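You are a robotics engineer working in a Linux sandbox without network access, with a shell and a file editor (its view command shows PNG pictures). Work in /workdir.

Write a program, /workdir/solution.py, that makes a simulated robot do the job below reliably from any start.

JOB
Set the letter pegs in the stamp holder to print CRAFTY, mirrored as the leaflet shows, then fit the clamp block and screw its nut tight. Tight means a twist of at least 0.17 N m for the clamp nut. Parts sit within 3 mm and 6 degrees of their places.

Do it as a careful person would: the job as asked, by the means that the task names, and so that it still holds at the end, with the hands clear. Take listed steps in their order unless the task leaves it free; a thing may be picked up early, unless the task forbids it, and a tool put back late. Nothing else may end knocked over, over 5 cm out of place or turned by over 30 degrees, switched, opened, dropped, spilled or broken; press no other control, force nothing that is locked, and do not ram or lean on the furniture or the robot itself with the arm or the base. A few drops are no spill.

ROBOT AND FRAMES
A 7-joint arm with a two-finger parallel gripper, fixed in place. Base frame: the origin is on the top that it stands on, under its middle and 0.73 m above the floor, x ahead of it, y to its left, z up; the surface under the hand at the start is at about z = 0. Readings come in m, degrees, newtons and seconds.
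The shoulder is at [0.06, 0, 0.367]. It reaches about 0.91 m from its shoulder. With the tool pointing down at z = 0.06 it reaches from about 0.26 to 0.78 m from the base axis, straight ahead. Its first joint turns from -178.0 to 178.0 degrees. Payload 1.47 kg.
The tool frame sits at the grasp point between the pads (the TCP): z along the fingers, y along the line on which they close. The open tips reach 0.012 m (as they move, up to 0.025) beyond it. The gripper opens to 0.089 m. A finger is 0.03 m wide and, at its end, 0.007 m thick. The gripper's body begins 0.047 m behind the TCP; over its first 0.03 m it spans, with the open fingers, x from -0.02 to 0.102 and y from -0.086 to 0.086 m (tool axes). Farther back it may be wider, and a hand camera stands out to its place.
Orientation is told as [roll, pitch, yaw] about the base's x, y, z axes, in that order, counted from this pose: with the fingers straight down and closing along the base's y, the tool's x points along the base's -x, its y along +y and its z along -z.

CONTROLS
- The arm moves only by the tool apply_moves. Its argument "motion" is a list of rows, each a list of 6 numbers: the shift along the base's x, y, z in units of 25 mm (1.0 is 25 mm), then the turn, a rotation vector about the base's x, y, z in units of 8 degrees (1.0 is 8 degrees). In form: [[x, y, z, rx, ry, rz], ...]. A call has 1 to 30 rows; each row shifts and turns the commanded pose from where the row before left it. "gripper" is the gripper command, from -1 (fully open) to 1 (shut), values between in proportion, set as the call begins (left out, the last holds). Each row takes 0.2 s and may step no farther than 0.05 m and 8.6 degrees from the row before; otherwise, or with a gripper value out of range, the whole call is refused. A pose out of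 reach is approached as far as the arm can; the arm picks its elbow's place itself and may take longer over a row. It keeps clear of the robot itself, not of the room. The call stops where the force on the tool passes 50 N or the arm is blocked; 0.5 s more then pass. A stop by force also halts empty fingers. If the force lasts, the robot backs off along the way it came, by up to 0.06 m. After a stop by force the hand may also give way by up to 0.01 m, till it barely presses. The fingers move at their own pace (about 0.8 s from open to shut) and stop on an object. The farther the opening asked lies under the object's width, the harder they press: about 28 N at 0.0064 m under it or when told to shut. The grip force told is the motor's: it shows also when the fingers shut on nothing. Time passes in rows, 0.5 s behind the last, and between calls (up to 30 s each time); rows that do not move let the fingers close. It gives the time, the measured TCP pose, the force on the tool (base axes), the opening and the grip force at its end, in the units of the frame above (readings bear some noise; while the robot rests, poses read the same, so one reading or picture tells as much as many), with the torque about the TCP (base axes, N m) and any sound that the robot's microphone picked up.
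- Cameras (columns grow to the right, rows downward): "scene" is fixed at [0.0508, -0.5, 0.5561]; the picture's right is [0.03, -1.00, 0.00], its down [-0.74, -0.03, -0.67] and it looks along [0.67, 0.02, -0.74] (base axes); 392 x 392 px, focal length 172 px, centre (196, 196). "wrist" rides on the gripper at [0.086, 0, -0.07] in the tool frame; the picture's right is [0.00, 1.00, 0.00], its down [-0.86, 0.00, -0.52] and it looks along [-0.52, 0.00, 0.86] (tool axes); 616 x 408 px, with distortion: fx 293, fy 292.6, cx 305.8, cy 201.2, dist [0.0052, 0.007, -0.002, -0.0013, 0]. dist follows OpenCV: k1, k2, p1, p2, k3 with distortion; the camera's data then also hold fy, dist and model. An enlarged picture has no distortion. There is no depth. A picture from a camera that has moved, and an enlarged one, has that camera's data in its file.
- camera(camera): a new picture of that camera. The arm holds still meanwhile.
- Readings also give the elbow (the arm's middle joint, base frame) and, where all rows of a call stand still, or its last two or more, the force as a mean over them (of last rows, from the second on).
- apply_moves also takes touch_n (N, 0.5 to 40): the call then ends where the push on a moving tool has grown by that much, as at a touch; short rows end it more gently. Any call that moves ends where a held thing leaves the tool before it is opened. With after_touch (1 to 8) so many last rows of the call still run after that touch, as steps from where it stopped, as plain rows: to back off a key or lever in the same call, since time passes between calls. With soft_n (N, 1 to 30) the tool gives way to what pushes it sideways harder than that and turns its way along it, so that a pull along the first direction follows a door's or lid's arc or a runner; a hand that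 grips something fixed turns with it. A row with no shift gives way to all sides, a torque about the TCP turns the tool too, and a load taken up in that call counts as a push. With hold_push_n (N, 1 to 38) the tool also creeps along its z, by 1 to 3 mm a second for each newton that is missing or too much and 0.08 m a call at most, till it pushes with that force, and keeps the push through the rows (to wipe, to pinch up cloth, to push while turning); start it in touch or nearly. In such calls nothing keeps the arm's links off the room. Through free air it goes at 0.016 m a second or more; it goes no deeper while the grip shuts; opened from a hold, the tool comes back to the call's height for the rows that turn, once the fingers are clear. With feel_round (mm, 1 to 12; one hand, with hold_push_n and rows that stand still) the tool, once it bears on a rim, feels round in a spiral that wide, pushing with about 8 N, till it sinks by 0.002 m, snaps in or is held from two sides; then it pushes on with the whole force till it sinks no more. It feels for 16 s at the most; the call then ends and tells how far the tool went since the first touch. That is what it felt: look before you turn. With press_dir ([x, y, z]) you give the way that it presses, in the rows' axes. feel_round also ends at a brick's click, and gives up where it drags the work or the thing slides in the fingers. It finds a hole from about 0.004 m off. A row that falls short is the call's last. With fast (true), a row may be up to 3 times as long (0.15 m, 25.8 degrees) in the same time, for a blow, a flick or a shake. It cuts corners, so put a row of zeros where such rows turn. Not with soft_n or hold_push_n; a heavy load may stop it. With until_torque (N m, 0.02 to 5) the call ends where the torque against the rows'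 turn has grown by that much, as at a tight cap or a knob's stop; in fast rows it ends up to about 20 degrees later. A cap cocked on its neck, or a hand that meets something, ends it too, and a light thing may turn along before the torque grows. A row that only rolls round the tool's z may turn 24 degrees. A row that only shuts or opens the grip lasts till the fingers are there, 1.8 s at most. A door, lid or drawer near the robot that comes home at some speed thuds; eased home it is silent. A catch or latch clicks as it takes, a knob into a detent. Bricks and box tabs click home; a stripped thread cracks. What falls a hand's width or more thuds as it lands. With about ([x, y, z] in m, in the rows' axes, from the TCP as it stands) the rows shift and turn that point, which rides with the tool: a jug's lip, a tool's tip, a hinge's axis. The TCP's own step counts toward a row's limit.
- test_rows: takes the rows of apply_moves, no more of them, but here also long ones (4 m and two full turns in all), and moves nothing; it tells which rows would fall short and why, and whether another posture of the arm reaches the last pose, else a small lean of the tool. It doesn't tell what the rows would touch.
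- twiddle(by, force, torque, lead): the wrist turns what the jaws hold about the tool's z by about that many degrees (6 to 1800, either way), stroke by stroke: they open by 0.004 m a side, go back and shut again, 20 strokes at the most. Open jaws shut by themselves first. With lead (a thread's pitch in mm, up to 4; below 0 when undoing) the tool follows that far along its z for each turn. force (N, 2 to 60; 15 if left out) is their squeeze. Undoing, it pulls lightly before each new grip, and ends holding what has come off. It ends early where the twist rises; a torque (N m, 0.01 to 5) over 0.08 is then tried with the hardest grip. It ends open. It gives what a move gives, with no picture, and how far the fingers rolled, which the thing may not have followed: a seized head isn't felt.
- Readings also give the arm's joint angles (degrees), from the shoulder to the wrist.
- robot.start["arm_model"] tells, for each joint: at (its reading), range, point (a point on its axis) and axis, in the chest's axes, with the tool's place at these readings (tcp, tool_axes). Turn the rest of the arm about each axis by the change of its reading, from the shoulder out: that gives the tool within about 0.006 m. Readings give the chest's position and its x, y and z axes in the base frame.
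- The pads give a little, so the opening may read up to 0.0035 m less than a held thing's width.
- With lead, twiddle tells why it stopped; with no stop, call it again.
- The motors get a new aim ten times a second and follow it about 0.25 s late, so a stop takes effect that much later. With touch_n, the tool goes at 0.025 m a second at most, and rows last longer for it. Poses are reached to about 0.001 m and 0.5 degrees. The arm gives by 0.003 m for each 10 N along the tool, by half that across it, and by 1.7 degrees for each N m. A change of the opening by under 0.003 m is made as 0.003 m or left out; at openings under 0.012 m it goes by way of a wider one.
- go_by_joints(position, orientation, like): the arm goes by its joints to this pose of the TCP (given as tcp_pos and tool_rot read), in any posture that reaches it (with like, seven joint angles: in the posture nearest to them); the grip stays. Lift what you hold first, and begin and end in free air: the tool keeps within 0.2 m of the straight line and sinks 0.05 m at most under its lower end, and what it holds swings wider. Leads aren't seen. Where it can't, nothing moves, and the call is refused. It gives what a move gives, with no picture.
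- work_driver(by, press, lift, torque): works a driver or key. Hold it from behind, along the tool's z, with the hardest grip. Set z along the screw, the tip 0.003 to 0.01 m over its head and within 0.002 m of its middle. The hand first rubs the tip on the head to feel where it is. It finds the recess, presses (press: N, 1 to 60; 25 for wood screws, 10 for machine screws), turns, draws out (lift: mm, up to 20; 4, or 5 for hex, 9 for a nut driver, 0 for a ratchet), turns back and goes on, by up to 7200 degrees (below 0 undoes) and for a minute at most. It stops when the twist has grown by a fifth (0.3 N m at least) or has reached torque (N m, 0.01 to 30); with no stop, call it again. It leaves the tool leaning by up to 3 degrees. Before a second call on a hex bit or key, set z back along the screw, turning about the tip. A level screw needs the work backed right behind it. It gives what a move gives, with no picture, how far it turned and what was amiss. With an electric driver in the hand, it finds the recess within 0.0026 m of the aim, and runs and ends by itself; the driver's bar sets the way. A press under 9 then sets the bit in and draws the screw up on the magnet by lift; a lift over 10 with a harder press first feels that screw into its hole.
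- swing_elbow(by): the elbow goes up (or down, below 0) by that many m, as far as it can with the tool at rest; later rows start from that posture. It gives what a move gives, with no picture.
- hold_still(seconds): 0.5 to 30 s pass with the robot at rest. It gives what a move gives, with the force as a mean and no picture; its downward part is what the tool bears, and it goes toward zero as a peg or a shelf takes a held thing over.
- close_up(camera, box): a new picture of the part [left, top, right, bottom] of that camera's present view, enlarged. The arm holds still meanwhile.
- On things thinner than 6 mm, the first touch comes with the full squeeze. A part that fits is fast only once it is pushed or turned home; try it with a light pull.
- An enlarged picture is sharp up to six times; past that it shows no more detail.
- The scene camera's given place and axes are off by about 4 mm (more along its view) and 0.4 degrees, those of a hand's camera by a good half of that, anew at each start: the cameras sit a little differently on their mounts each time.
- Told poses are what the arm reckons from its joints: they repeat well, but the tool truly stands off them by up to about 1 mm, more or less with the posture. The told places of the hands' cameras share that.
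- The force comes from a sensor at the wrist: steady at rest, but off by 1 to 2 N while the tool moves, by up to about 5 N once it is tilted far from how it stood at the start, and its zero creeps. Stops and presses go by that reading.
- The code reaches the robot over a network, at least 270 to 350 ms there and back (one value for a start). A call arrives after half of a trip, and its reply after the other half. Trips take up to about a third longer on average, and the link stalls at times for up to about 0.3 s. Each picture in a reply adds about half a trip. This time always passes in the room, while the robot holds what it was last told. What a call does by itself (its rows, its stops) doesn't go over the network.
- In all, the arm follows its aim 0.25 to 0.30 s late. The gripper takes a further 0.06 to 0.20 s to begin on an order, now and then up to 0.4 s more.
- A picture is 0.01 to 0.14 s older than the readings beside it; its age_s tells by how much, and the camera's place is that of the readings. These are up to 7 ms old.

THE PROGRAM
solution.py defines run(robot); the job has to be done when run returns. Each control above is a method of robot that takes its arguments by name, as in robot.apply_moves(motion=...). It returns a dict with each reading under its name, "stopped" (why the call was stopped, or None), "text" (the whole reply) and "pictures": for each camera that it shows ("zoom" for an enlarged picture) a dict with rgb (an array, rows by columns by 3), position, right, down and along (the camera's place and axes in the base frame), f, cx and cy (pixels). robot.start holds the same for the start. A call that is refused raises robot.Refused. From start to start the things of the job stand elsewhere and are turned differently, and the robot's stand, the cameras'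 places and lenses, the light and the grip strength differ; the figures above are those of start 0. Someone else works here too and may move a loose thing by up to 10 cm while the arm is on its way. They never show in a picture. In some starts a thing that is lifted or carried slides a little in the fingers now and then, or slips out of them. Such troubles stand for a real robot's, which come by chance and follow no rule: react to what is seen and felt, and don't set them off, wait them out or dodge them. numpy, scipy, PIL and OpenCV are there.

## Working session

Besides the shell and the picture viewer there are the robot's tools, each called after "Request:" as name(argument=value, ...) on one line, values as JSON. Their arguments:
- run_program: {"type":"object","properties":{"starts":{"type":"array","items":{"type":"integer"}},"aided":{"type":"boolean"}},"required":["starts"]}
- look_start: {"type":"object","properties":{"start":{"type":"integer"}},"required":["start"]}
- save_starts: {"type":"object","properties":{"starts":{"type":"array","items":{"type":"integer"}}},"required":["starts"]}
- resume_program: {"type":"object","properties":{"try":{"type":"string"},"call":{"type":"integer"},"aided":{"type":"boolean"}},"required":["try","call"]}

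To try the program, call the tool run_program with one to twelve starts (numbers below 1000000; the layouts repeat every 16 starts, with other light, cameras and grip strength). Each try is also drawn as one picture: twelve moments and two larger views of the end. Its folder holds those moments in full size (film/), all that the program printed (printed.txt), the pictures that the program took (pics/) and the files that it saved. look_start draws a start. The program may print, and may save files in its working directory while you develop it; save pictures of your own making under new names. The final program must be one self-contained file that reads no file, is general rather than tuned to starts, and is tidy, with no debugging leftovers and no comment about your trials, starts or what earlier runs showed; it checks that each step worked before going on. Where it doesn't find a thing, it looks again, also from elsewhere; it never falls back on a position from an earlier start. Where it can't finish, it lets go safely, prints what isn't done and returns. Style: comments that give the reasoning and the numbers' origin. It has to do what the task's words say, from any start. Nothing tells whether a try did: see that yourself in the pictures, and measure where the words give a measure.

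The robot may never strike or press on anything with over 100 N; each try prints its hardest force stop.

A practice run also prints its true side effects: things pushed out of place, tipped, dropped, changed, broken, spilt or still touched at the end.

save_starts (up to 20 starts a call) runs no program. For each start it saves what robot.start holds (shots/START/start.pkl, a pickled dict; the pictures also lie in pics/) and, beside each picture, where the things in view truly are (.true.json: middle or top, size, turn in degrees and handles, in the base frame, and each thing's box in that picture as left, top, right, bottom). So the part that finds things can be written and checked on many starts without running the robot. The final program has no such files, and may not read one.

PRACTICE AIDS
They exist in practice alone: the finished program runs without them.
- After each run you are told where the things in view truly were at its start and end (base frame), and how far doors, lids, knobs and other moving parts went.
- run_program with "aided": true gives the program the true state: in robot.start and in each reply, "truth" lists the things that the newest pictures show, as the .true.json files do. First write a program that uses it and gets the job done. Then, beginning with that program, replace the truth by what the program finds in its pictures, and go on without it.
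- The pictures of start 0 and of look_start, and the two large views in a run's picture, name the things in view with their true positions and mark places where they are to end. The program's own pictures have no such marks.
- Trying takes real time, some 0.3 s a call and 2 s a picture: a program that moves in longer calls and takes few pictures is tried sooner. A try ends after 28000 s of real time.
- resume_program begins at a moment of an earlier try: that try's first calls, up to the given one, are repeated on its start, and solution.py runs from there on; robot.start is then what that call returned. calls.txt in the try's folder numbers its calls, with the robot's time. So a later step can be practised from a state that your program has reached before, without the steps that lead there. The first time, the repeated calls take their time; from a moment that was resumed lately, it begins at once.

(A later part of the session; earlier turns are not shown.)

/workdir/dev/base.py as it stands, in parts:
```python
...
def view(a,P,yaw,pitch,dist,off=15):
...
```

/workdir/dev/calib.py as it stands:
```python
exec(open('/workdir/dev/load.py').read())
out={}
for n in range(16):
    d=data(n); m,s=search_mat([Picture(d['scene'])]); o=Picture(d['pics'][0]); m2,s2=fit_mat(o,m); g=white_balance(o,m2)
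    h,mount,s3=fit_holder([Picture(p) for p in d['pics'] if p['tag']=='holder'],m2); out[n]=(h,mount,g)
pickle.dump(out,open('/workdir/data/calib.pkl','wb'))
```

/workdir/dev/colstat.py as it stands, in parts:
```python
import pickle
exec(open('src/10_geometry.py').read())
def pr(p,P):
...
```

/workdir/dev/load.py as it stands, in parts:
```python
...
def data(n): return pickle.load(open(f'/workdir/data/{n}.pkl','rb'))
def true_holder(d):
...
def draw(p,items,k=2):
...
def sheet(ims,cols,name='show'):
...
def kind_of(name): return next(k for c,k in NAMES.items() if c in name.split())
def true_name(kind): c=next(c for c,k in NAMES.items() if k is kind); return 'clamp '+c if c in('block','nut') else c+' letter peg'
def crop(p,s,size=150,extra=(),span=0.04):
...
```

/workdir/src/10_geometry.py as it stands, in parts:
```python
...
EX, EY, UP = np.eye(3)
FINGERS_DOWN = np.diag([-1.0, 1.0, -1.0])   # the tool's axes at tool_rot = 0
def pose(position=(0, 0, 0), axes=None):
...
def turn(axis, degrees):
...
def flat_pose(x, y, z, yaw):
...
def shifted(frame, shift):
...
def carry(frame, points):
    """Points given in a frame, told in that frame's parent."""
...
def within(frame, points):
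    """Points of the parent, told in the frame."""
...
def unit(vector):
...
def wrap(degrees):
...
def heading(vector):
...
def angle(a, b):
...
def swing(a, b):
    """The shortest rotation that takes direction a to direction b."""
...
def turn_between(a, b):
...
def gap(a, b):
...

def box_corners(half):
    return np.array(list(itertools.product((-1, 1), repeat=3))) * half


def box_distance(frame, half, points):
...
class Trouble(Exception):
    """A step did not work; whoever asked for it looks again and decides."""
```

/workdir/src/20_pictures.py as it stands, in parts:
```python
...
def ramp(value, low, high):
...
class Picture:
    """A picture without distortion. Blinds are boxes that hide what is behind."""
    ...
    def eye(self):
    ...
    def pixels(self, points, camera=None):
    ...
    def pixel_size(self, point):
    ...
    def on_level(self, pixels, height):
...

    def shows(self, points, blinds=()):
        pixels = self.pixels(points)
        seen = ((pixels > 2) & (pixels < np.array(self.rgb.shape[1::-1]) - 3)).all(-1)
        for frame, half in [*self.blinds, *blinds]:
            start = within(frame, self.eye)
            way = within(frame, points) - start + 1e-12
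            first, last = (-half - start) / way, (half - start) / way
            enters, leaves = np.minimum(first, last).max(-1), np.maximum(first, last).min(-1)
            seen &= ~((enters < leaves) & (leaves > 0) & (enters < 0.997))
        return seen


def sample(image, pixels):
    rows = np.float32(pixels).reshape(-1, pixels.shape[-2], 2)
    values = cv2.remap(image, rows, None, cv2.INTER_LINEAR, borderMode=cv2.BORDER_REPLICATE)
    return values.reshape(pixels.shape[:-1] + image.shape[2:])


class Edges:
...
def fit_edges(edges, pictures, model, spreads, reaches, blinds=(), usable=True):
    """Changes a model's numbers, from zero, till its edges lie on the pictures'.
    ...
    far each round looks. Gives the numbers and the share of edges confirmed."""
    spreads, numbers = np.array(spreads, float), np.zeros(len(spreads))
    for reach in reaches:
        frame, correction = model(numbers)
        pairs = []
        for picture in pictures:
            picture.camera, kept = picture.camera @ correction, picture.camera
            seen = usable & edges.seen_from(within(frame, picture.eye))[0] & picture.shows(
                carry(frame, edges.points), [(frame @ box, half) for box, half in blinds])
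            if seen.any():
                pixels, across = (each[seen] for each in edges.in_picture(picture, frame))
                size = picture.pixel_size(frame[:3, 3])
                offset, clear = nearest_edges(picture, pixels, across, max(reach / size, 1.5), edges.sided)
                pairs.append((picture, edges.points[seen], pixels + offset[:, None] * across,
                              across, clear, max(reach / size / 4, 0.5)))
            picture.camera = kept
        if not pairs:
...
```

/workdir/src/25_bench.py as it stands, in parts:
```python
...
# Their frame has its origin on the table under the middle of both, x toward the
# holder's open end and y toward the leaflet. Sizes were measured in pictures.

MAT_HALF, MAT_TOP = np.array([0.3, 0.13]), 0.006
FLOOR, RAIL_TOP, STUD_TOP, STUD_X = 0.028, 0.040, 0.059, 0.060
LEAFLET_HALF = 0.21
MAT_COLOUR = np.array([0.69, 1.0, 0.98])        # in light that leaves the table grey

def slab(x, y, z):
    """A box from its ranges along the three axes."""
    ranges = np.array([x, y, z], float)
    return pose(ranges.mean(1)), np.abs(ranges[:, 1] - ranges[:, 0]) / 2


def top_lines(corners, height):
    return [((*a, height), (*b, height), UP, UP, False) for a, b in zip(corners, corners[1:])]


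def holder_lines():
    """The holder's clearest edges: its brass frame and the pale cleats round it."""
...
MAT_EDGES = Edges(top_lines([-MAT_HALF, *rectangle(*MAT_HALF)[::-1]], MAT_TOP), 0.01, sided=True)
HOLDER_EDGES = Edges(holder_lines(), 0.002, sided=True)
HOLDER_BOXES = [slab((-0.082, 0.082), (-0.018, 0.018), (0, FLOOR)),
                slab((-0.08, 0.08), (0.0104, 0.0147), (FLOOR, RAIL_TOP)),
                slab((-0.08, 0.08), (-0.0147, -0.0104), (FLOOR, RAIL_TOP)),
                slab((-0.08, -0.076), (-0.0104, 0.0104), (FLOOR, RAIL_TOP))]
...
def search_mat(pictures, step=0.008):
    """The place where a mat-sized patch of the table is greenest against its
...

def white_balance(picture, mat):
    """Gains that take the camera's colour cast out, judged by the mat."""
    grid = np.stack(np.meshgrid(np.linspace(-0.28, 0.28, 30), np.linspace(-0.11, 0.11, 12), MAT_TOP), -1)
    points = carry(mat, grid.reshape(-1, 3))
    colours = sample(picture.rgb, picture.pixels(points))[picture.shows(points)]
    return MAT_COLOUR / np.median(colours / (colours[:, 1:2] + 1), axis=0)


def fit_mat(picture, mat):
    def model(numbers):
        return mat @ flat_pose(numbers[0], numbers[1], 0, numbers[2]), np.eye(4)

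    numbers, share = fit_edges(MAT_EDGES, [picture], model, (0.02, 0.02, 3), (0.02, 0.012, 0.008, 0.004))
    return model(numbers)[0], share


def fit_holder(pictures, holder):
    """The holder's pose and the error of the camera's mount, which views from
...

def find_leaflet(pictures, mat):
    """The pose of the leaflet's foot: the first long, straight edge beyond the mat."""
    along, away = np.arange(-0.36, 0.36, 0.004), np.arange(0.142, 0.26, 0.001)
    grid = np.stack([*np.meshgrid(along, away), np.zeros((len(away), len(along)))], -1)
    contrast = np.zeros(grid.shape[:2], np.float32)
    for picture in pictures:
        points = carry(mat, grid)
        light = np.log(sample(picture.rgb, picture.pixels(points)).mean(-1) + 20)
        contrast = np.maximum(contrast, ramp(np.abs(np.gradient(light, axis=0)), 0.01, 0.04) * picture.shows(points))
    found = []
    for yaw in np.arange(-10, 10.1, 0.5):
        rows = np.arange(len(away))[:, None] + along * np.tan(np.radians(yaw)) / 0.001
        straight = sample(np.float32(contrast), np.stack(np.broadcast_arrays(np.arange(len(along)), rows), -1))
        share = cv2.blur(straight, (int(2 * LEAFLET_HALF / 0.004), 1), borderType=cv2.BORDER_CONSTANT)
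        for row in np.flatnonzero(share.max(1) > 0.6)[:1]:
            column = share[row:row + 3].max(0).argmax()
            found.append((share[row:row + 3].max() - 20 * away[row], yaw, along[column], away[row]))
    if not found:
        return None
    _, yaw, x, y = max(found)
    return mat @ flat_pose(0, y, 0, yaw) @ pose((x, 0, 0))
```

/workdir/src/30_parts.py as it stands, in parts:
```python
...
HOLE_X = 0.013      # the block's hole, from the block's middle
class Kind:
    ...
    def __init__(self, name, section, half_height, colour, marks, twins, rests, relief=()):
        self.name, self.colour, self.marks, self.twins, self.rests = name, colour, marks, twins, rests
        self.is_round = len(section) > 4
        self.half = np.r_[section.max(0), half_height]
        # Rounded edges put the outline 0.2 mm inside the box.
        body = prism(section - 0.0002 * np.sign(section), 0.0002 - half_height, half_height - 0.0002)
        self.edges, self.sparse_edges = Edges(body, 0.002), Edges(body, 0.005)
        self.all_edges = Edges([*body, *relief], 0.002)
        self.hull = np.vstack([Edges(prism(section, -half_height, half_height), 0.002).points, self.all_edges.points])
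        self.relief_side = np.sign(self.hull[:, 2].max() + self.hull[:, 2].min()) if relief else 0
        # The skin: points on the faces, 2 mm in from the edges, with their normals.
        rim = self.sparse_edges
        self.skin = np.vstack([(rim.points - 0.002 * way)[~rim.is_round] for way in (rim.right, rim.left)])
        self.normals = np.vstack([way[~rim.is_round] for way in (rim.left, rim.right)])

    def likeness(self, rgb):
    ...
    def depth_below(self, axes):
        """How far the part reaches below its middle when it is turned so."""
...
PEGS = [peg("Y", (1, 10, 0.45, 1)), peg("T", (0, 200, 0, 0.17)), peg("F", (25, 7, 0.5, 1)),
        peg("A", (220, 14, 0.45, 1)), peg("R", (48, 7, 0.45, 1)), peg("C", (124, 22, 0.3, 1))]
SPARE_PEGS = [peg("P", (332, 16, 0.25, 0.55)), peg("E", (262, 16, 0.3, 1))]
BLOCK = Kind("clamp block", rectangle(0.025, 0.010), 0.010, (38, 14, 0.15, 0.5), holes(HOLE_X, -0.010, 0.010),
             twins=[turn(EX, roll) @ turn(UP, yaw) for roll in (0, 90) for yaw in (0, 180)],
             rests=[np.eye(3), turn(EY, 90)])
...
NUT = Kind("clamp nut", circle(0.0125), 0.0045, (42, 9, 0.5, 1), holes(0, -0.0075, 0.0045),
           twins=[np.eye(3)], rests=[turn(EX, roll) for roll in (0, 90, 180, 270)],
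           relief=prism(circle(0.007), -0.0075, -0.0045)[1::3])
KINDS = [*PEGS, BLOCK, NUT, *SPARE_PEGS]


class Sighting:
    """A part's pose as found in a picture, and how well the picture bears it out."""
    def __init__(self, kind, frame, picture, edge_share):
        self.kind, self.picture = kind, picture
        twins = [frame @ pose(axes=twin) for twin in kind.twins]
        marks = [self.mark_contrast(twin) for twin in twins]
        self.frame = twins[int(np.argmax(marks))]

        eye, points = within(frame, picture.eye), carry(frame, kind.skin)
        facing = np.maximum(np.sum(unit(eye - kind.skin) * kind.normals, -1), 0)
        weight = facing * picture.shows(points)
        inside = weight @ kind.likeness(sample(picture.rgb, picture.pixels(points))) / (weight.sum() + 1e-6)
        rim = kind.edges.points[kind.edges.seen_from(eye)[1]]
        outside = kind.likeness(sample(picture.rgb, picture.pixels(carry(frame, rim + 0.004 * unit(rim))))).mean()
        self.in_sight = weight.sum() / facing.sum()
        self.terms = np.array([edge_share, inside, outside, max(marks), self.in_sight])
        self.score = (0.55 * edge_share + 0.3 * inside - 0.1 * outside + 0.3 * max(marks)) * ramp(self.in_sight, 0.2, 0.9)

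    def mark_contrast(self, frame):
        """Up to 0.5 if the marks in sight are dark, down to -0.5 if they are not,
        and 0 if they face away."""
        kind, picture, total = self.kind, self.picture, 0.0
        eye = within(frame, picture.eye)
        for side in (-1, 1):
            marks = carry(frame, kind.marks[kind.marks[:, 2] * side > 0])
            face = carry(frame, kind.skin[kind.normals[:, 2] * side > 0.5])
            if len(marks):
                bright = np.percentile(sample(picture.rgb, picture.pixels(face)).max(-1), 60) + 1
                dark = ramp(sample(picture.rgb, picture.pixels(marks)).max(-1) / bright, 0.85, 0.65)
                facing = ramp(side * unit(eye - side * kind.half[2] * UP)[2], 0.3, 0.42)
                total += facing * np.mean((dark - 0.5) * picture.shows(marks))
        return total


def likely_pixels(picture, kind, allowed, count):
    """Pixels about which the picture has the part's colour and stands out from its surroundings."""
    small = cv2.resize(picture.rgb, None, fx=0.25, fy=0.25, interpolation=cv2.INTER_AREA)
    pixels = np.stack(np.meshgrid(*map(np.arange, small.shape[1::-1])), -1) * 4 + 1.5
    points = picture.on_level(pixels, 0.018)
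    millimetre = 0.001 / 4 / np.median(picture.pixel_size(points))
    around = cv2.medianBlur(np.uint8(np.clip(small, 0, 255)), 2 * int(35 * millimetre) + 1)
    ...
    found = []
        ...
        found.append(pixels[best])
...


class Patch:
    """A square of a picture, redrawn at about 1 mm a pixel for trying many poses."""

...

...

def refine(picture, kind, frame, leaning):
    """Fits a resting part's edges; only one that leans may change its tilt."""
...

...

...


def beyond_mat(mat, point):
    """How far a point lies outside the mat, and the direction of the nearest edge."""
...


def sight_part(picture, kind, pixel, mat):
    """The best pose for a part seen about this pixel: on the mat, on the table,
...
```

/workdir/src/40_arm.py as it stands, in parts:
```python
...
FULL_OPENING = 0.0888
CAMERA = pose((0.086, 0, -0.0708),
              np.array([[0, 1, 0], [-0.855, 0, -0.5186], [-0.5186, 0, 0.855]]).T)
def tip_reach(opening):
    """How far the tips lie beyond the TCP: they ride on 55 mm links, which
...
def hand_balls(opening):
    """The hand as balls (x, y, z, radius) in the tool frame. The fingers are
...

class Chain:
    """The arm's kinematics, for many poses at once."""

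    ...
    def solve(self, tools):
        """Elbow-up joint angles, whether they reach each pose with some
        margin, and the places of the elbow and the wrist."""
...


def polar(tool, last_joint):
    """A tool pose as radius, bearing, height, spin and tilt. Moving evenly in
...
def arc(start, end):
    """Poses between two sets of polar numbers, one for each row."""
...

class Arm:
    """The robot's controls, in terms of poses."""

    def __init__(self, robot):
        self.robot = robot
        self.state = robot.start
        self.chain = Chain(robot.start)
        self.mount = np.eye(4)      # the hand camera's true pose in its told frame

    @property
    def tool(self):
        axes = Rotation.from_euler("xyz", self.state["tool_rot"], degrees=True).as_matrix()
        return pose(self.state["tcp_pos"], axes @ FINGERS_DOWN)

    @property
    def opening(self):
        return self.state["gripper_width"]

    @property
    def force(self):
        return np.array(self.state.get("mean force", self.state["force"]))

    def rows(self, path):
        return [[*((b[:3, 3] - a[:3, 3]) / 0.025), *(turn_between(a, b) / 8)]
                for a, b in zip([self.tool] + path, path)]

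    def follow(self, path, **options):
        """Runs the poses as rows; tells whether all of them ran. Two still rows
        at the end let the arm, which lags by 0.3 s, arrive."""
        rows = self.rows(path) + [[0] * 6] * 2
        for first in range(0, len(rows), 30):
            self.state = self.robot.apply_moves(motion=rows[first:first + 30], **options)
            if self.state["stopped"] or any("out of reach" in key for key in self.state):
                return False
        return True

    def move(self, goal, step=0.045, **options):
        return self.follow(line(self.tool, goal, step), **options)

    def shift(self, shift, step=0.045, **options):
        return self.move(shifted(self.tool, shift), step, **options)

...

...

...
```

View /workdir/pics/show.png

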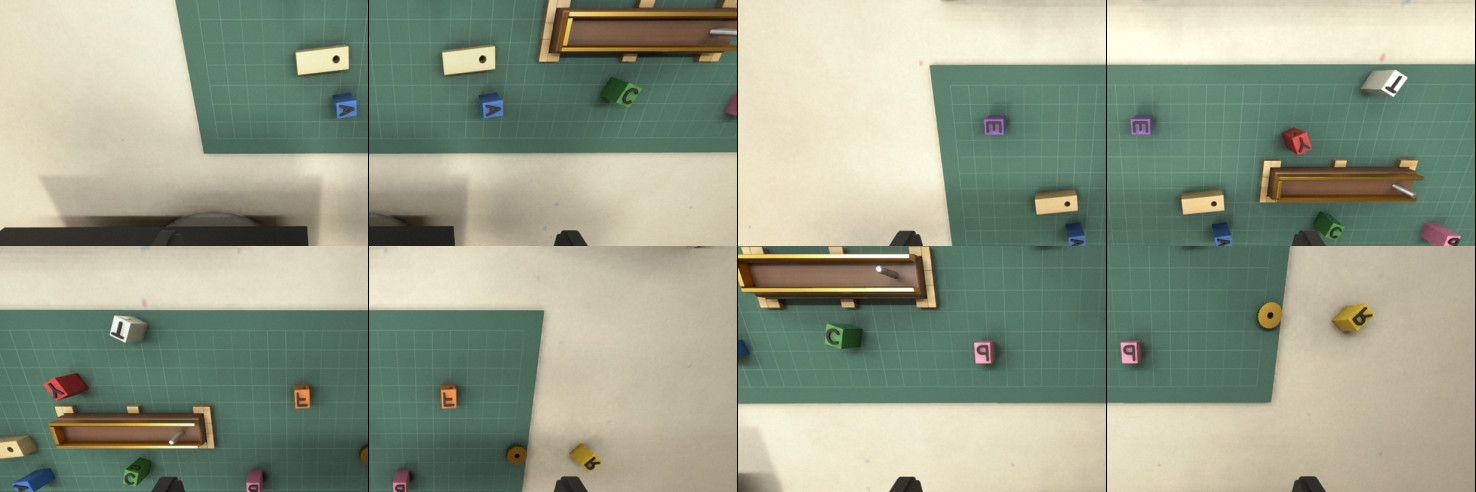

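```bash
cd /workdir && cat > dev/t_survey.py <<'EOF'
exec(open('/workdir/dev/load.py').read())
C=pickle.load(open('/workdir/data/calib.pkl','rb')); ims=[]
def fingers(tool,w):
    tip=tip_reach(w); out=[]
    for s in (-1,1):
        for b,h in (slab((-.016,.016),(s*w/2,s*(w/2+.013)),(tip-.05,tip)),slab((-.02,.02),(s*w/2,s*(w/2+.04)),(-.06,tip-.04))): out.append((tool@b,h))
    return out
for n in map(int,sys.argv[1:]) if len(sys.argv)>1 else range(16):
    d=data(n); h,mount,g=C[n]; mat=h.copy(); mat[2,3]=0; t0=time.time()
    T=d['truth']['stamp leaflet']; L=flat_pose(*T['centre'][:2],0,T['yaw'])@pose((0,-.1,0),turn(EX,-30))
    b,hf=slab((-.21,.21),(0,.01),(0,.31))
    blinds=[(h@b_,hf_+.002) for b_,hf_ in HOLDER_BOXES+[slab((-.09,.09),(-.027,.027),(0,.014))]]+[(L@b,hf),slab((-.14,.14),(-.127,.213),(0,.1)),(mat@flat_pose(.372,.28,.12,-12),np.array([.09,.075,.12]))]
    S=[]
    for p in d['pics']:
        if p['tag']!='survey': continue
        pic=Picture(p,mount,g,blinds+fingers(p['tool'],p['opening']))
        for k in KINDS:
            for px in likely_pixels(pic,k,pic.shows,3): S.append(sight_part(pic,k,px,mat))
    S.sort(key=lambda s:-s.score); kept=[]
    for s in S:
        if all(gap(s.frame,o.frame)>0.016 for o in kept): kept.append(s)
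    line=f'{n} n={len(S)} {time.time()-t0:.1f}s '; worst=1; false=[]
    for k in KINDS:
        T=d['truth'][true_name(k)]; c=np.array(T['centre']); mine=[s for s in kept if s.kind is k]
        if not mine: line+=f' MISSING {k.name}'; continue
        s=mine[0]; e=np.linalg.norm(s.frame[:3,3]-c)*1e3; tilt=angle(s.frame[:3,2],UP); dy=wrap(heading(s.frame[:3,0])-T['yaw'])*(k is not NUT and T['tilt']<45)
        if k is BLOCK: tilt=min(tilt,180-tilt)
        worst=min(worst,s.score)
        if e>4 or abs(tilt-T['tilt'])>6 or abs(dy)>6 or s.score<.65:
            line+=f' [{k.name} e{e:.0f} tilt{tilt:.0f}/{T["tilt"]} dy{dy:.0f} s{s.score:.2f}]'; ims.append(crop(s.picture,s,180,[f'{n} {k.name} {s.score:.2f}']))
        false+=mine[1:]
    false.sort(key=lambda s:-s.score)
    for s in false[:1]:
        line+=f' false {s.kind.name} {s.score:.2f}'
        if s.score>.55: ims.append(crop(s.picture,s,180,[f'{n} FALSE {s.kind.name} {s.score:.2f}']))
    print(line,'worst %.2f'%worst)
if ims: sheet(ims[:50],10)
EOF
python3 dev/t_survey.py
```

```text
0 n=91 7.1s  false clamp nut 0.62 worst 0.81
1 n=92 9.3s  false clamp block 0.53 worst 0.73
2 n=104 9.3s  false clamp block 0.52 worst 0.81
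3 n=93 7.9s  false clamp block 0.56 worst 0.77
4 n=90 8.2s  false peg T 0.54 worst 0.76
5 n=101 8.1s  [peg A e4 tilt0/0 dy-0 s0.97] false clamp block 0.51 worst 0.83
6 n=100 8.5s  false clamp block 0.61 worst 0.81
7 n=91 9.0s  false clamp block 0.47 worst 0.82
8 n=110 9.5s  false peg T 0.49 worst 0.77
9 n=90 9.2s  [peg T e305 tilt90/0 dy120 s0.44] false clamp nut 0.55 worst 0.44
10 n=132 9.8s  false clamp nut 0.58 worst 0.80
11 n=121 12.2s  false peg T 0.70 worst 0.80
12 n=130 12.9s  false clamp block 0.51 worst 0.77
13 n=112 10.0s  [peg F e5 tilt75/90 dy-0 s0.74] [peg C e4 tilt0/0 dy0 s0.96] [clamp block e173 tilt0/0 dy62 s0.56] false clamp block 0.55 worst 0.56
14 n=99 10.0s  false clamp nut 0.57 worst 0.79
15 n=109 11.3s  false clamp block 0.53 worst 0.80
```

View /workdir/pics/show.png

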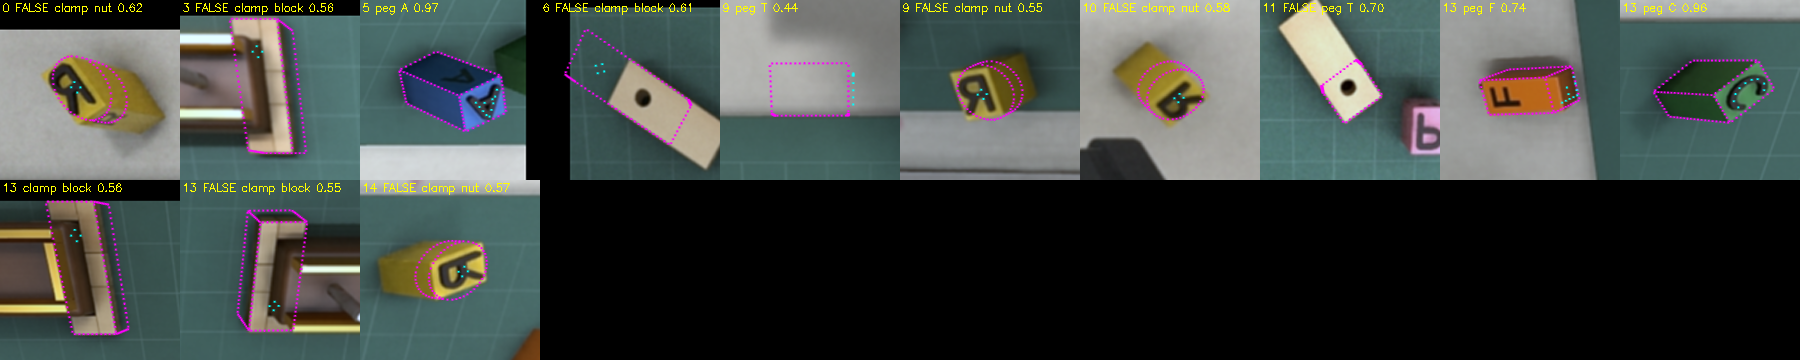

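```bash
cd /workdir && cat > /tmp/a.py <<'EOF'
exec(open('/workdir/dev/load.py').read())
C=pickle.load(open('/workdir/data/calib.pkl','rb')); ims=[]
for n,name in ((9,'white letter peg'),(13,'clamp block')):
    d=data(n); h,mount,g=C[n]; c=np.array(d['truth'][name]['centre']); print(within(h,c)*1e3,c)
    for p in d['pics']:
        pic=Picture(p,mount,g)
        if p['tag']=='survey':
            u=pic.pixels(c)
            if (u>-30).all() and (u<(646,441)).all(): print(u,[x for x in likely_pixels(pic,kind_of(name),pic.shows,8)]); ims.append(draw(pic,[(c[None],(255,0,0))],1))
sheet(ims,3)
P=[]
for n in range(16):
    d=data(n); H=true_holder(d); P+=[within(H,t['centre']) for k,t in d['truth'].items() if 'peg' in k or 'clamp' in k]
    print(n,within(H,(0,0,0))[:2], end='; ')
print(np.min(P,0),np.max(P,0))
EOF
python3 /tmp/a.py
```

```text
[24.06 92.48 23.92] [ 0.42 -0.33  0.02]
[217.38 422.42] [array([477.5,  81.5]), array([285.5, 405.5]), array([453.5,  37.5]), array([317.5, 309.5]), array([441.5,  93.5]), array([305.5, 389.5]), array([513.5,  93.5]), array([117.5, 321.5])]
[164.07 209.97] [array([309.5, 277.5]), array([449.5, 277.5]), array([277.5, 277.5]), array([417.5, 281.5]), array([481.5, 277.5]), array([341.5, 285.5]), array([153.5, 213.5]), array([321.5, 381.5])]
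[382.53 212.13] [array([489.5, 285.5]), array([457.5, 285.5]), array([573.5, 281.5]), array([381.5, 213.5]), array([521.5, 285.5]), array([429.5, 273.5]), array([565.5, 329.5]), array([ 93.5, 273.5])]
[340.52 421.44] [array([341.5, 309.5]), array([145.5, 309.5]), array([305.5, 309.5]), array([373.5, 313.5]), array([357.5, 409.5]), array([329.5, 405.5]), array([405.5, 313.5]), array([269.5, 289.5])]
[-124.14 -170.66   10.69] [ 0.52 -0.16  0.01]
[380.69  35.05] [array([337.5, 289.5]), array([345.5, 321.5]), array([113.5, 281.5]), array([281.5, 289.5]), array([225.5, 285.5]), array([161.5, 297.5]), array([197.5, 297.5]), array([381.5, 397.5])]
[ 8.29 35.12] [array([  1.5, 397.5]), array([25.5, 45.5]), array([337.5, 409.5]), array([13.5,  1.5]), array([61.5, 29.5]), array([333.5, 385.5]), array([ 29.5, 409.5])]
0 [-0.46 -0.33]; 1 [-0.36 -0.28]; 2 [-0.41 -0.23]; 3 [-0.41 -0.33]; 4 [-0.31 -0.28]; 5 [-0.41 -0.28]; 6 [-0.36 -0.33]; 7 [-0.2  -0.33]; 8 [-0.31 -0.28]; 9 [-0.31 -0.33]; 10 [-0.31 -0.33]; 11 [-0.36 -0.33]; 12 [-0.41 -0.23]; 13 [ 0.39 -0.33]; 14 [-0.3  -0.33]; 15 [-0.31 -0.28]; [-0.34 -0.18  0.01] [0.37 0.17 0.02]
```

View /workdir/pics/show.png

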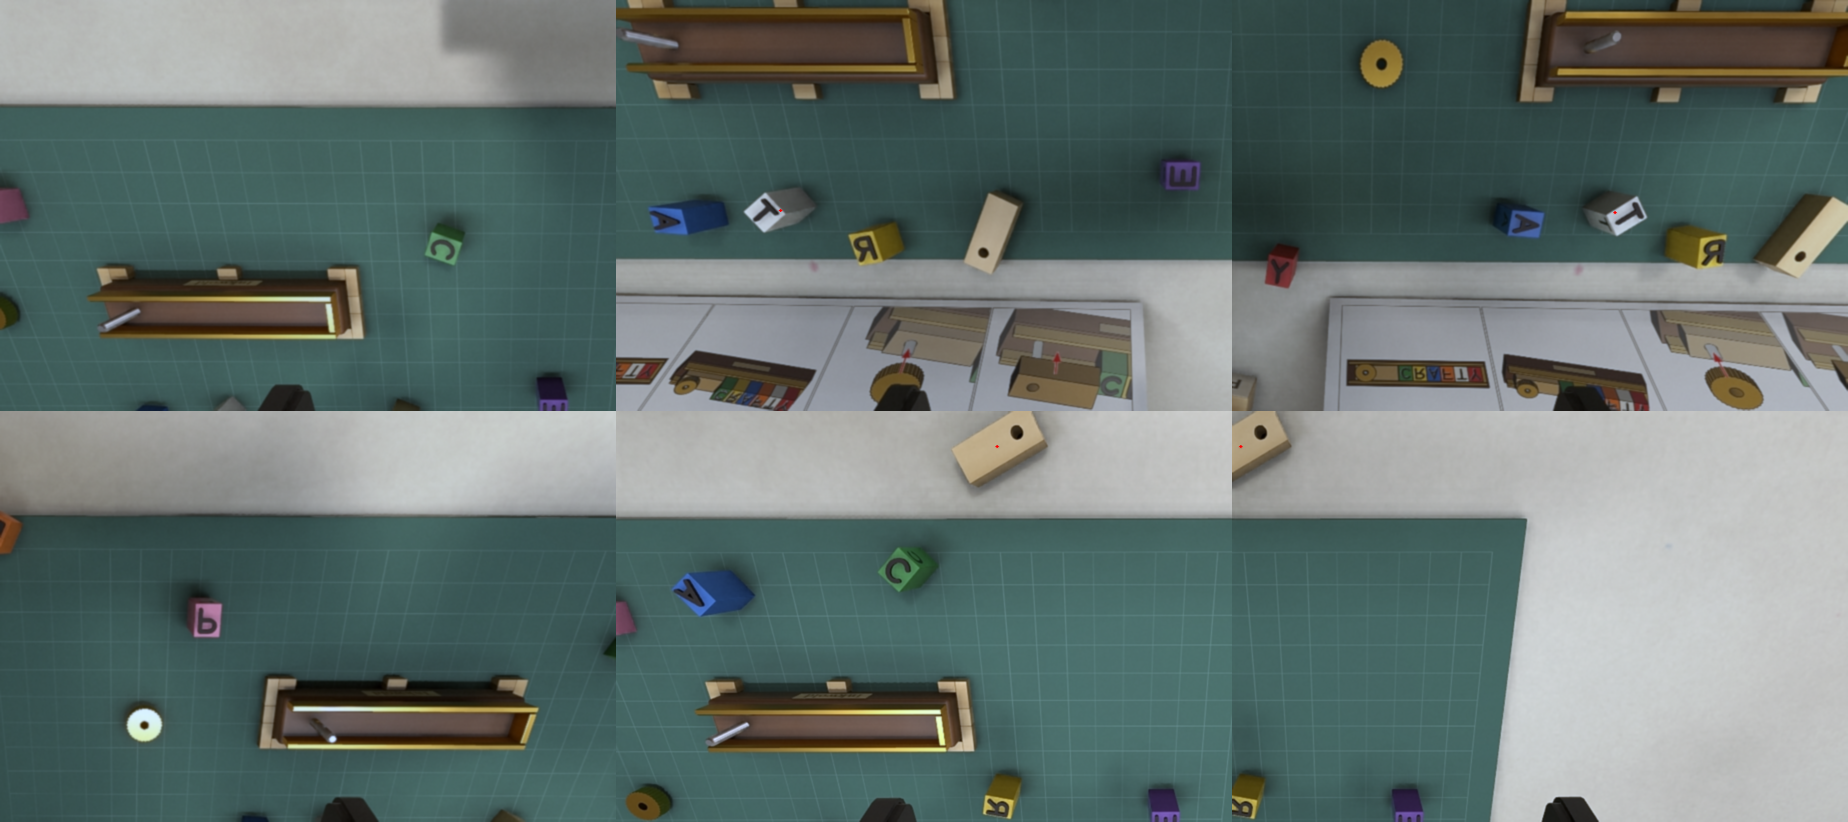

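```bash
cd /workdir && python3 - <<'EOF'
s=open('src/30_parts.py').read()
a=s.index('def likely_pixels'); b=s.index('class Patch')
s=s[:a]+'''def likely_pixels(picture, kinds, mat):
    """For each kind, the pixels about which the picture has that kind's colour
    and stands out from the mat or the table."""
    small = cv2.resize(picture.rgb, None, fx=0.25, fy=0.25, interpolation=cv2.INTER_AREA)
    pixels = np.stack(np.meshgrid(*map(np.arange, small.shape[1::-1])), -1) * 4 + 1.5
    points = picture.on_level(pixels, MAT_TOP)
    outside = (np.abs(within(mat, points)[..., :2]) - MAT_HALF).max(-1)
    in_sight = picture.shows(points)
    millimetre = 0.001 / 4 / np.median(picture.pixel_size(points))
    odd, pad = np.ones(outside.shape), min(int(35 * millimetre), 120)
    for ground, edge in ((outside < 0, outside < 0.004), (outside > 0, outside > -0.004)):
        if np.any(ground & in_sight):
            usual = np.median(small[ground & in_sight], axis=0)
            plain = np.where((ground & in_sight)[..., None], small, usual) - usual
            plain = np.clip(np.pad(plain, ((pad, pad), (pad, pad), (0, 0))) + usual, 0, 255)
            around = cv2.medianBlur(np.uint8(plain), 2 * pad + 1)[pad:-pad, pad:-pad]
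            differs = ramp(np.linalg.norm(small - around, axis=-1) / (around.mean(-1) + 25), 0.1, 0.3)
            odd = np.where(edge, np.minimum(odd, differs), odd)
    for kind in kinds:
        evidence = cv2.GaussianBlur(kind.likeness(small) * odd * in_sight, (0, 0), 7 * millimetre)
        for _ in range(5):
            best = np.unravel_index(evidence.argmax(), evidence.shape)
            if evidence[best] > 0.15:
                yield kind, pixels[best]
                evidence[np.linalg.norm(points - points[best], axis=-1) < 0.028] = 0


'''+s[b:]
s+='''

def sight_parts(pictures, kinds, mat):
    """The best sighting of each kind that the pictures bear out. A patch of a
    picture counts for one part only, the one that fits it best."""
    sightings = [sight_part(picture, kind, pixel, mat)
                 for picture in pictures for kind, pixel in likely_pixels(picture, kinds, mat)]
    found = {}
    for each in sorted(sightings, key=lambda each: -each.score):
        ground = each.picture.on_level(each.picture.pixels(each.frame[:3, 3]), 0)
        taken = [(other.frame, other.kind.half) for other in found.values()]
        if each.score > SURE and each.kind not in found and not hidden(each.picture.eye, ground, taken):
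            found[each.kind] = each
    return found
'''
s=s.replace("KINDS = [*PEGS, BLOCK, NUT, *SPARE_PEGS]\n","KINDS = [*PEGS, BLOCK, NUT, *SPARE_PEGS]\nSURE = 0.66         # a part scores 0.75 to 1, and what merely resembles one 0.6 at most\n")
open('src/30_parts.py','w').write(s)

s=open('src/20_pictures.py').read()
a=s.index('    def shows'); b=s.index('def sample')
s=s[:a]+'''    def shows(self, points, blinds=()):
        pixels = self.pixels(points)
        inside = ((pixels > 2) & (pixels < np.array(self.rgb.shape[1::-1]) - 3)).all(-1)
        return inside & ~hidden(self.eye, points, [*self.blinds, *blinds])


def hidden(eye, points, boxes):
    result = np.zeros(np.shape(points)[:-1], bool)
    for frame, half in boxes:
        start = within(frame, eye)
        way = within(frame, points) - start + 1e-12
        first, last = (-half - start) / way, (half - start) / way
        enters, leaves = np.minimum(first, last).max(-1), np.maximum(first, last).min(-1)
        result |= (enters < leaves) & (leaves > 0) & (enters < 0.997)
    return result


'''+s[b:]
s=s.replace("[(frame @ box, half) for box, half in blinds]","moved(frame, blinds)")
open('src/20_pictures.py','w').write(s)

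s=open('src/25_bench.py').read()
a=s.index('def slab'); b=s.index('def top_lines')
s=s[:a]+s[b:]
s=s.replace("def fit_mat(picture, mat):","def fit_mat(pictures, mat):").replace("fit_edges(MAT_EDGES, [picture],","fit_edges(MAT_EDGES, pictures,")
a=s.index('def white_balance'); b=s.index('def fit_mat')
s=s[:a]+'''def white_balance(pictures, mat):
    """Gains that take the camera's colour cast out, judged by the mat."""
    grid = np.stack(np.meshgrid(np.linspace(-0.28, 0.28, 30), np.linspace(-0.11, 0.11, 12), MAT_TOP), -1)
    points = carry(mat, grid.reshape(-1, 3))
    colours = np.vstack([sample(p.rgb, p.pixels(points))[p.shows(points)] for p in pictures])
    return MAT_COLOUR / np.median(colours / (colours[:, 1:2] + 1), axis=0)


'''+s[b:]
open('src/25_bench.py','w').write(s)

s=open('src/10_geometry.py').read()
s=s.replace('''def box_corners(half):''','''def slab(x, y, z):
    """A box, as its pose and half sizes, from its ranges along the three axes."""
    ranges = np.array([x, y, z], float)
    return pose(ranges.mean(1)), np.abs(ranges[:, 1] - ranges[:, 0]) / 2


def moved(frame, boxes):
    return [(frame @ box, half) for box, half in boxes]


def box_corners(half):''')
open('src/10_geometry.py','w').write(s)
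s=open('dev/calib.py').read().replace("fit_mat(o,m)","fit_mat([o],m)").replace("white_balance(o,","white_balance([o],"); open('dev/calib.py','w').write(s)
EOF
cat > src/35_world.py <<'EOF'
# ---------------------------------------------------------------- what stands where

STAND = [slab((-0.14, 0.14), (-0.127, 0.213), (0, 0.10)),       # the robot's plate,
         slab((-0.075, 0.075), (-0.075, 0.075), (0, 0.42)),     # its column
         slab((-0.138, -0.082), (0.147, 0.203), (0, 1.2))]      # and its pole
CLEATS = slab((-0.09, 0.09), (-0.0263, 0.0263), (0, 0.014))
STUD = slab((STUD_X - 0.003, STUD_X + 0.003), (-0.003, 0.003), (FLOOR, STUD_TOP))
CLUTTER_TOP = 0.066     # nothing on the mat is taller than a peg in the holder


class Bench:
    """What the pictures have shown so far, as boxes to keep clear of."""

    def __init__(self, mat):
        self.mat = self.holder = mat
        self.leaflet = None
        self.parts = {}

    def ground(self):
        return moved(self.mat, [slab((-2, 2), (-2, 2), (-1, 0)),
                                (pose(), np.r_[MAT_HALF, MAT_TOP])])

    def backdrop(self):
        """The leaflet, which leans back by 30 degrees, the strip on either side of
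        it, where a sample leans by 15 degrees, and the wall behind. Till the
        leaflet is found, it counts as standing all along the mat's far edge."""
        foot, half = ((self.mat @ pose((0, 0.15, 0)), 1.0) if self.leaflet is None
                      else (self.leaflet, LEAFLET_HALF))
        strip = self.mat @ pose((within(self.mat, foot[:3, 3])[0], 0.18, 0), turn(EX, -15))
        return (moved(foot @ pose(axes=turn(EX, -30)), [slab((-half, half), (0, 0.1), (0, 0.31))])
                + moved(strip, [slab((side * half, side * 1.1), (0, 0.3), (0, 0.25)) for side in (-1, 1)])
                + moved(self.mat, [slab((-1, 1), (0.41, 1), (0, 1))]))

    def furniture(self):
        return STAND + self.backdrop()

    def holder_boxes(self):
        return moved(self.holder, [*HOLDER_BOXES, CLEATS, STUD])

    def part_boxes(self, without=None):
        return [(frame @ kind.box[0], kind.box[1]) for kind, frame in self.parts.items() if kind is not without]

    def obstacles(self, without=None):
        return self.furniture() + self.holder_boxes() + self.part_boxes(without)

    def seat(self, kind):
        """Where a part belongs: the pegs side by side from the end wall, at
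        x = -0.076, the block's hole over the stud and the nut on the block."""
        if kind is NUT:
            return self.holder @ pose((STUD_X, 0, FLOOR + 0.020 + NUT.depth_below(np.eye(3))))
        x = STUD_X - HOLE_X if kind is BLOCK else -0.068 + 0.016 * PEGS.index(kind)
        return self.holder @ pose((x, 0, FLOOR + kind.half[2]))

    def free_spots(self, kind, near):
        """Places on the mat with room all round and in easy reach, the best first."""
        grid = np.stack(np.meshgrid(np.arange(-0.26, 0.27, 0.02), np.arange(-0.09, 0.1, 0.02), MAT_TOP), -1)
        spots = carry(self.mat, grid.reshape(-1, 3))
        room = np.min([box_distance(*box, spots) for box in self.obstacles(kind)], 0)
        cost = (0.05 * np.linalg.norm(spots - near, axis=1) - np.minimum(room, 0.075)
                + np.maximum(np.abs(np.hypot(spots[:, 0], spots[:, 1]) - 0.5) - 0.1, 0))
        chosen = []
        for spot in spots[np.argsort(cost)]:
            if len(chosen) < 4 and all(np.linalg.norm(spot - other) > 0.05 for other in chosen):
                chosen.append(spot)
        return chosen


def clearance(tools, balls, boxes):
    """For each tool pose, the least distance between the balls and the boxes."""
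    tools = np.asarray(tools)
    points = balls[:, :3] @ tools[:, :3, :3].transpose(0, 2, 1) + tools[:, None, :3, 3]
    return np.min([(box_distance(*box, points) - balls[:, 3]).min(1) for box in boxes], 0)
EOF
python3 - <<'EOF'
s=open('/workdir/src/30_parts.py').read()
s=s.replace('''        self.relief_side = np.sign(self.hull[:, 2].max() + self.hull[:, 2].min()) if relief else 0
''','''        self.box = slab(*zip(self.hull.min(0), self.hull.max(0)))
        self.relief_side = np.sign(self.box[0][2, 3])
''')
open('/workdir/src/30_parts.py','w').write(s)
s=open('/workdir/src/40_arm.py').read()
s=s.replace('''class Chain:''','''def finger_boxes(opening):
    """What of the hand its camera sees, in the tool frame."""
    tip, pad = tip_reach(opening), opening / 2 + 0.001
    return [box for side in (-1, 1) for box in (
        slab((-0.016, 0.016), (side * pad, side * (pad + 0.012)), (tip - 0.05, tip)),
        slab((-0.02, 0.02), (side * pad, side * (pad + 0.04)), (-0.06, tip - 0.04)))]


class Chain:''')
a=s.index('class Arm')
s=s[:a]+'''class Arm:
    """The robot's controls, in terms of poses."""

    def __init__(self, robot):
        self.robot = robot
        self.state = robot.start
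        self.chain = Chain(robot.start)
        self.lens = robot.start["pictures"]["wrist"]

    @property
    def tool(self):
        axes = Rotation.from_euler("xyz", self.state["tool_rot"], degrees=True).as_matrix()
        return pose(self.state["tcp_pos"], axes @ FINGERS_DOWN)

    @property
    def opening(self):
        return self.state["gripper_width"]

    def rows(self, path):
        return [[*((b[:3, 3] - a[:3, 3]) / 0.025), *(turn_between(a, b) / 8)]
                for a, b in zip([self.tool] + path, path)]

    def follow(self, path, **options):
        """Runs the poses as rows; tells whether all of them ran. Two still rows
        at the end let the arm, which lags by 0.3 s, arrive."""
        rows = self.rows(path) + [[0] * 6] * 2
        for first in range(0, len(rows), 30):
            self.state = self.robot.apply_moves(motion=rows[first:first + 30], **options)
            if self.state["stopped"] or any("out of reach" in key for key in self.state):
                return False
        return True

    def move(self, goal, step=0.045, **options):
        return self.follow(line(self.tool, goal, step), **options)

    def shift(self, shift, step=0.045, **options):
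        return self.move(shifted(self.tool, shift), step, **options)

    def can_follow(self, path):
        picks = np.unique(np.linspace(0, len(path) - 1, 30).round().astype(int))
        return "would fall short" not in self.robot.test_rows(motion=self.rows([path[k] for k in picks]))

    def raise_elbow(self):
        """The controller lets the elbow drift sideways, which costs reach and
        changes the arm's small errors; this brings it back on top."""
        elbow = self.chain.solve([self.tool])[2][0]
        if np.linalg.norm(elbow - self.state["elbow"]) > 0.04:
            self.state = self.robot.swing_elbow(by=max(elbow[2] - self.state["elbow"][2], 0) + 0.01)

    def open_to(self, opening):
        command = float(np.clip(1 - 2 * opening / FULL_OPENING, -1, 1))
        self.state = self.robot.apply_moves(motion=[[0] * 6], gripper=command)

    def enlarge(self, box):
        return self.robot.close_up(camera="wrist", box=[int(edge) for edge in box])["pictures"]["zoom"]

    def box_about(self, point, radius):
        """The part of the hand camera's view that holds a ball about the point."""
        lens = self.lens
        x, y, depth = within(self.tool @ CAMERA, point)
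        depth = max(depth, 0.03)
        size = np.array(lens["rgb"].shape[1::-1])
        # Past six times an enlargement shows no more detail.
        half = size / 2 * np.clip(2 * lens["f"] * radius / depth / size[1], 1 / 6, 1)
        middle = np.clip([lens["cx"] + lens["f"] * x / depth, lens["cy"] + lens["f"] * y / depth], half, size - half)
        return [*(middle - half), *(middle + half)]
'''
open('/workdir/src/40_arm.py','w').write(s)
EOF
cat > src/45_grasps.py <<'EOF'
# ---------------------------------------------------------------- ways to hold a part
# A hold is the part's pose in the tool frame.

FINGER_ROOM = 0.007     # between each open pad and the part
LEAST_ROOM = 0.0025     # between the hand and anything else


def held_width(kind, hold):
    return 2 * (kind.half[0] if kind.is_round else kind.half[np.abs(hold[1, :3]).argmax()])


def grip_balls(width):
    """The hand both open round a part and shut on it."""
    return np.vstack([hand_balls(width + 2 * FINGER_ROOM), hand_balls(width)])


def fitting_holds(kind):
    """The holds with which a part can go straight into the holder: from above,
    with the pads over the rails.

    The middle between the tips is given in the part's frame. A peg stands out
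    past the pads' edge by 1.5 mm, so that it meets its neighbour before they do.
    The block stands 8 mm above the rails, and the nut's disc is 9 mm thick."""
    tips = {BLOCK: (0.005, 0, 0.003), NUT: (0, 0, -0.003)}.get(kind, (0.0085, 0, 0))
    reach = tip_reach(2 * kind.half[1])
    return [pose((0, 0, reach), FINGERS_DOWN @ turn(UP, spin)) @ pose(np.negative(tips))
            for spin in range(0, 360, 15 if kind.is_round else 180)]


def uprightness(kind, up):
    """1 for a part whose own direction up points up, as it must in the holder."""
    return abs(up[2]) if kind is BLOCK else up[2]


def resting_ups(kind, closing):
    """The part's own directions that can point up while the jaws close level."""
    along = UP if kind.is_round else np.roll(np.eye(3)[np.abs(closing).argmax()], 1)
    return [sign * way for way in (along, unit(np.cross(closing, along))) for sign in (1, -1)]


def pad_cover(kind, holds):
    """The share of the gripped face (of a round part, the line) that lies under the pad."""
    grid = np.array(list(itertools.product(np.linspace(-0.9, 0.9, 7), repeat=3))) * kind.half
    if kind.is_round:
        grid *= (0.2, 0.2, 1)
    points = grid @ holds[:, :3, :3].transpose(0, 2, 1) + holds[:, None, :3, 3]
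    tip = tip_reach(held_width(kind, holds[0]))
    return np.mean((np.abs(points[..., 0]) < 0.014) & (points[..., 2] < tip - 0.001) & (points[..., 2] > tip - 0.03), 1)


def relay_holds(kind, frame, bench):
    """Holds with which a part can be taken to a free spot, and be turned about
    the line of the jaws on the way; those that bring it nearest to upright first."""
    up = frame[2, :3]
    if kind.is_round:
        level = heading(np.cross(UP, up))
        closings = [turn(UP, level + spin) @ EX for spin in range(0, 360, 30)]
    else:
        closings = [*np.eye(3), *-np.eye(3)]
    near = [box for box in bench.obstacles(kind) if box_distance(*box, frame[:3, 3]) < 0.3]
    offsets = np.array(list(itertools.product(np.arange(-0.014, 0.015, 0.002), [0], np.arange(-0.014, 0.014, 0.002))))
    found = []
    for closing, pitch in itertools.product(closings, range(-70, 71, 10)):
        if abs(closing @ up) > 0.25:
            continue
        fingers = turn(closing, pitch) @ unit(closing * (closing @ up) - up)
        axes = np.array([np.cross(closing, fingers), closing, fingers])
        width = held_width(kind, pose(axes=axes))
        balls = grip_balls(width)
        holds = np.array([pose(offset + tip_reach(width) * UP, axes) for offset in offsets])
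        cover = pad_cover(kind, holds) / (1.7 if kind.is_round else 1)
        holds, cover = holds[cover > 0.25], cover[cover > 0.25]
        tools = frame @ np.linalg.inv(holds)
        keep = clearance(tools, balls, bench.ground()) > LEAST_ROOM
        if not keep.any():
            continue
        holds, cover, room = holds[keep], cover[keep], clearance(tools[keep], balls, near)
        for new_up in resting_ups(kind, closing):
            # How high the hand stays above the mat when the part rests that way up.
            way = axes @ new_up
            height = (balls[:, :3] @ way - balls[:, 3]).min() - holds[:, :3, 3] @ way - (kind.hull @ new_up).min()
            worth = np.minimum(cover, 0.55) + 40 * np.minimum(room, 0.008) + 20 * np.minimum(height, 0.005)
            worth[(room < LEAST_ROOM) | (height < LEAST_ROOM)] = 0
            if worth.any() and way[2] < -0.3:
                slant = abs(pitch) + angle(way, -UP)
                best = np.argmax(worth - np.abs(holds[:, 0, 3]))
                found.append((5 * uprightness(kind, new_up) + worth[best] - slant / 300, holds[best]))
    return [hold for _, hold in sorted(found, key=lambda each: -each[0])]


def resting_poses(kind, hold, spots):
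    """Poses in which a held part can be set down, those nearest to upright first."""
    ups = [up for up in resting_ups(kind, hold[1, :3]) if hold[2, :3] @ up < -0.2]
    for up in sorted(ups, key=lambda up: -uprightness(kind, up)):
        side = unit(np.cross(hold[1, :3], up))
        axes = np.array([side, np.cross(up, side), up])
        for spot in spots:
            yield [pose(spot + kind.depth_below(axes) * UP, turn(UP, yaw) @ axes) for yaw in range(0, 360, 20)]


def view_poses(point, distance, spins, pitches):
    """Tool poses that show a point 12 degrees above the picture's middle, clear of the fingers."""
    offset = carry(CAMERA, distance * turn(EX, 12) @ UP)
    turns = [turn(UP, spin) @ turn(EY, pitch) @ FINGERS_DOWN for pitch in pitches for spin in spins]
    return [pose(point - axes @ offset, axes) for axes in turns]
EOF
cat > src/50_worker.py <<'EOF'
# ---------------------------------------------------------------- moving about and looking

HOVER = CLUTTER_TOP + 0.007     # the hand and its load travel with their lowest point here


class Scout:
    """Moves the hand between the things on the bench and keeps track of them."""

    def __init__(self, robot):
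        self.arm = Arm(robot)
        self.mount, self.gains = np.eye(4), 1.0
        self.bench = None
        self.held, self.hold = None, None       # the kind in the fingers, and how it sits there
        self.fitted = []

    def balls(self):
        hand = hand_balls(self.arm.opening)
        if self.held is None:
            return hand
        corners = carry(self.hold @ self.held.box[0], box_corners(self.held.box[1]))
        return np.vstack([hand, np.c_[corners, np.zeros(8)]])

    def above(self, tool, balls):
        """The pose raised to where it passes over everything on the mat."""
        lowest = (carry(tool, balls[:, :3])[:, 2] - balls[:, 3]).min()
        return shifted(tool, max(HOVER - lowest, 0) * UP)

    def reachable(self, tools):
        """Which poses the arm reaches with its links clear of the furniture, and
        how far its last joint has to turn to get there."""
        joints, good, elbow, wrist = self.arm.chain.solve(tools)
        share = np.linspace(0, 1, 6)[:, None, None]
        links = np.vstack([elbow + share * (wrist - elbow), elbow + share[:4] * ((0, 0, 0.367) - elbow)])
        boxes = STAND[2:] + self.bench.backdrop()
        good &= np.min([box_distance(*box, links).min(0) for box in boxes], 0) > 0.045
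        return good, joints[:, 6]

    def route(self, goal, onward=()):
        """A way to the goal over all that lies on the bench, and as low as may be,
        provided that the arm can go on from there through the onward poses."""
        arm, balls = self.arm, self.balls()
        good, last_joint = self.reachable([goal, *onward])
        if not good.all():
            return None
        boxes = self.bench.furniture() + [slab((-2, 2), (-2, 2), (0, CLUTTER_TOP))]
        least = min(0.005, clearance([arm.tool, goal], balls, boxes).min() - 0.002)
        ends = polar(arm.tool, arm.state["joint angles"][6]), polar(goal, last_joint[0])
        for height, inner, outer in ((0, 0, 1), (0.15, 0, 1), (0.15, 0.36, 0.68), (0.22, 0.36, 0.62), (0.3, 0.38, 0.55)):
            bends = [np.r_[np.clip(end[0], inner, outer), end[1], max(end[2], height), end[3:]] for end in ends]
            legs = [arc(a, b) for a, b in zip([ends[0], *bends], [*bends, ends[1]]) if np.any(a != b)]
            # A still row at each bend keeps the lagging arm from cutting the corner.
            path = [each for leg in legs for each in leg + leg[-1:]][:-1] or [goal]
            if clearance(path, balls, boxes).min() > least and arm.can_follow([*path, *onward]):
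                return path
        return None

    def go_to_first(self, goals, onwards=None):
        """Goes to the first goal to which there is a way; tells which that was."""
        self.arm.raise_elbow()
        for index, goal in enumerate(goals):
            path = self.route(goal, onwards[index] if onwards else ())
            if path:
                if not self.arm.follow(path):
                    raise Trouble(f"the way was cut short ({self.arm.state['stopped']})")
                self.arm.raise_elbow()
                return index
        return None

    def go_to_view(self, tools, costs):
        """Goes to the cheapest of the poses, counting the wrist's turn as well."""
        good, last_joint = self.reachable(tools)
        good &= clearance(tools, self.balls(), self.bench.furniture()) > 0.015
        good &= clearance(tools, self.balls(), self.bench.ground()) > CLUTTER_TOP
        costs = costs + np.abs(last_joint - self.arm.state["joint angles"][6]) / 10
        return self.go_to_first([tools[k] for k in np.argsort(costs) if good[k]][:6]) is not None

    def shoot(self, box):
        """The raw picture, with what hides parts of it."""
        return self.arm.enlarge(box), moved(self.arm.tool, finger_boxes(self.arm.opening))

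    def develop(self, shot):
        data, fingers = shot
        return Picture(data, self.mount, self.gains, fingers + self.bench.furniture())

    def picture_of(self, point, radius):
        return self.develop(self.shoot(self.arm.box_about(point, radius)))

    def shots_over(self, x, y):
        """Two enlarged halves of the view from 0.33 m over a place in the mat's frame."""
        pitches, spins = (15, 0, 30, -15, -30), np.arange(0, 360, 30)
        tools = view_poses(carry(self.bench.mat, (x, y, 0)), 0.33, heading(self.bench.mat[:3, 0]) + spins, pitches)
        # The picture is wider than high, and so is the mat.
        costs = np.add.outer(np.abs(np.subtract(pitches, 15)), 60 * np.abs(np.cos(np.radians(spins)))).ravel()
        if not self.go_to_view(tools, costs):
            return []
        height, width = self.arm.lens["rgb"].shape[:2]
        return [self.shoot([left * width, 0, (left + 0.62) * width, 0.62 * height]) for left in (0, 0.38)]

    def note(self, pictures):
        """Records the loose parts that the pictures show; tells which these are."""
        bench = self.bench
        for picture in pictures:
            picture.blinds += bench.holder_boxes() + [(bench.parts[kind], kind.half) for kind in self.fitted]
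            if self.held:
                picture.blinds.append((self.arm.tool @ self.hold, self.held.half + 0.002))
        loose = [kind for kind in KINDS if kind not in self.fitted and kind is not self.held]
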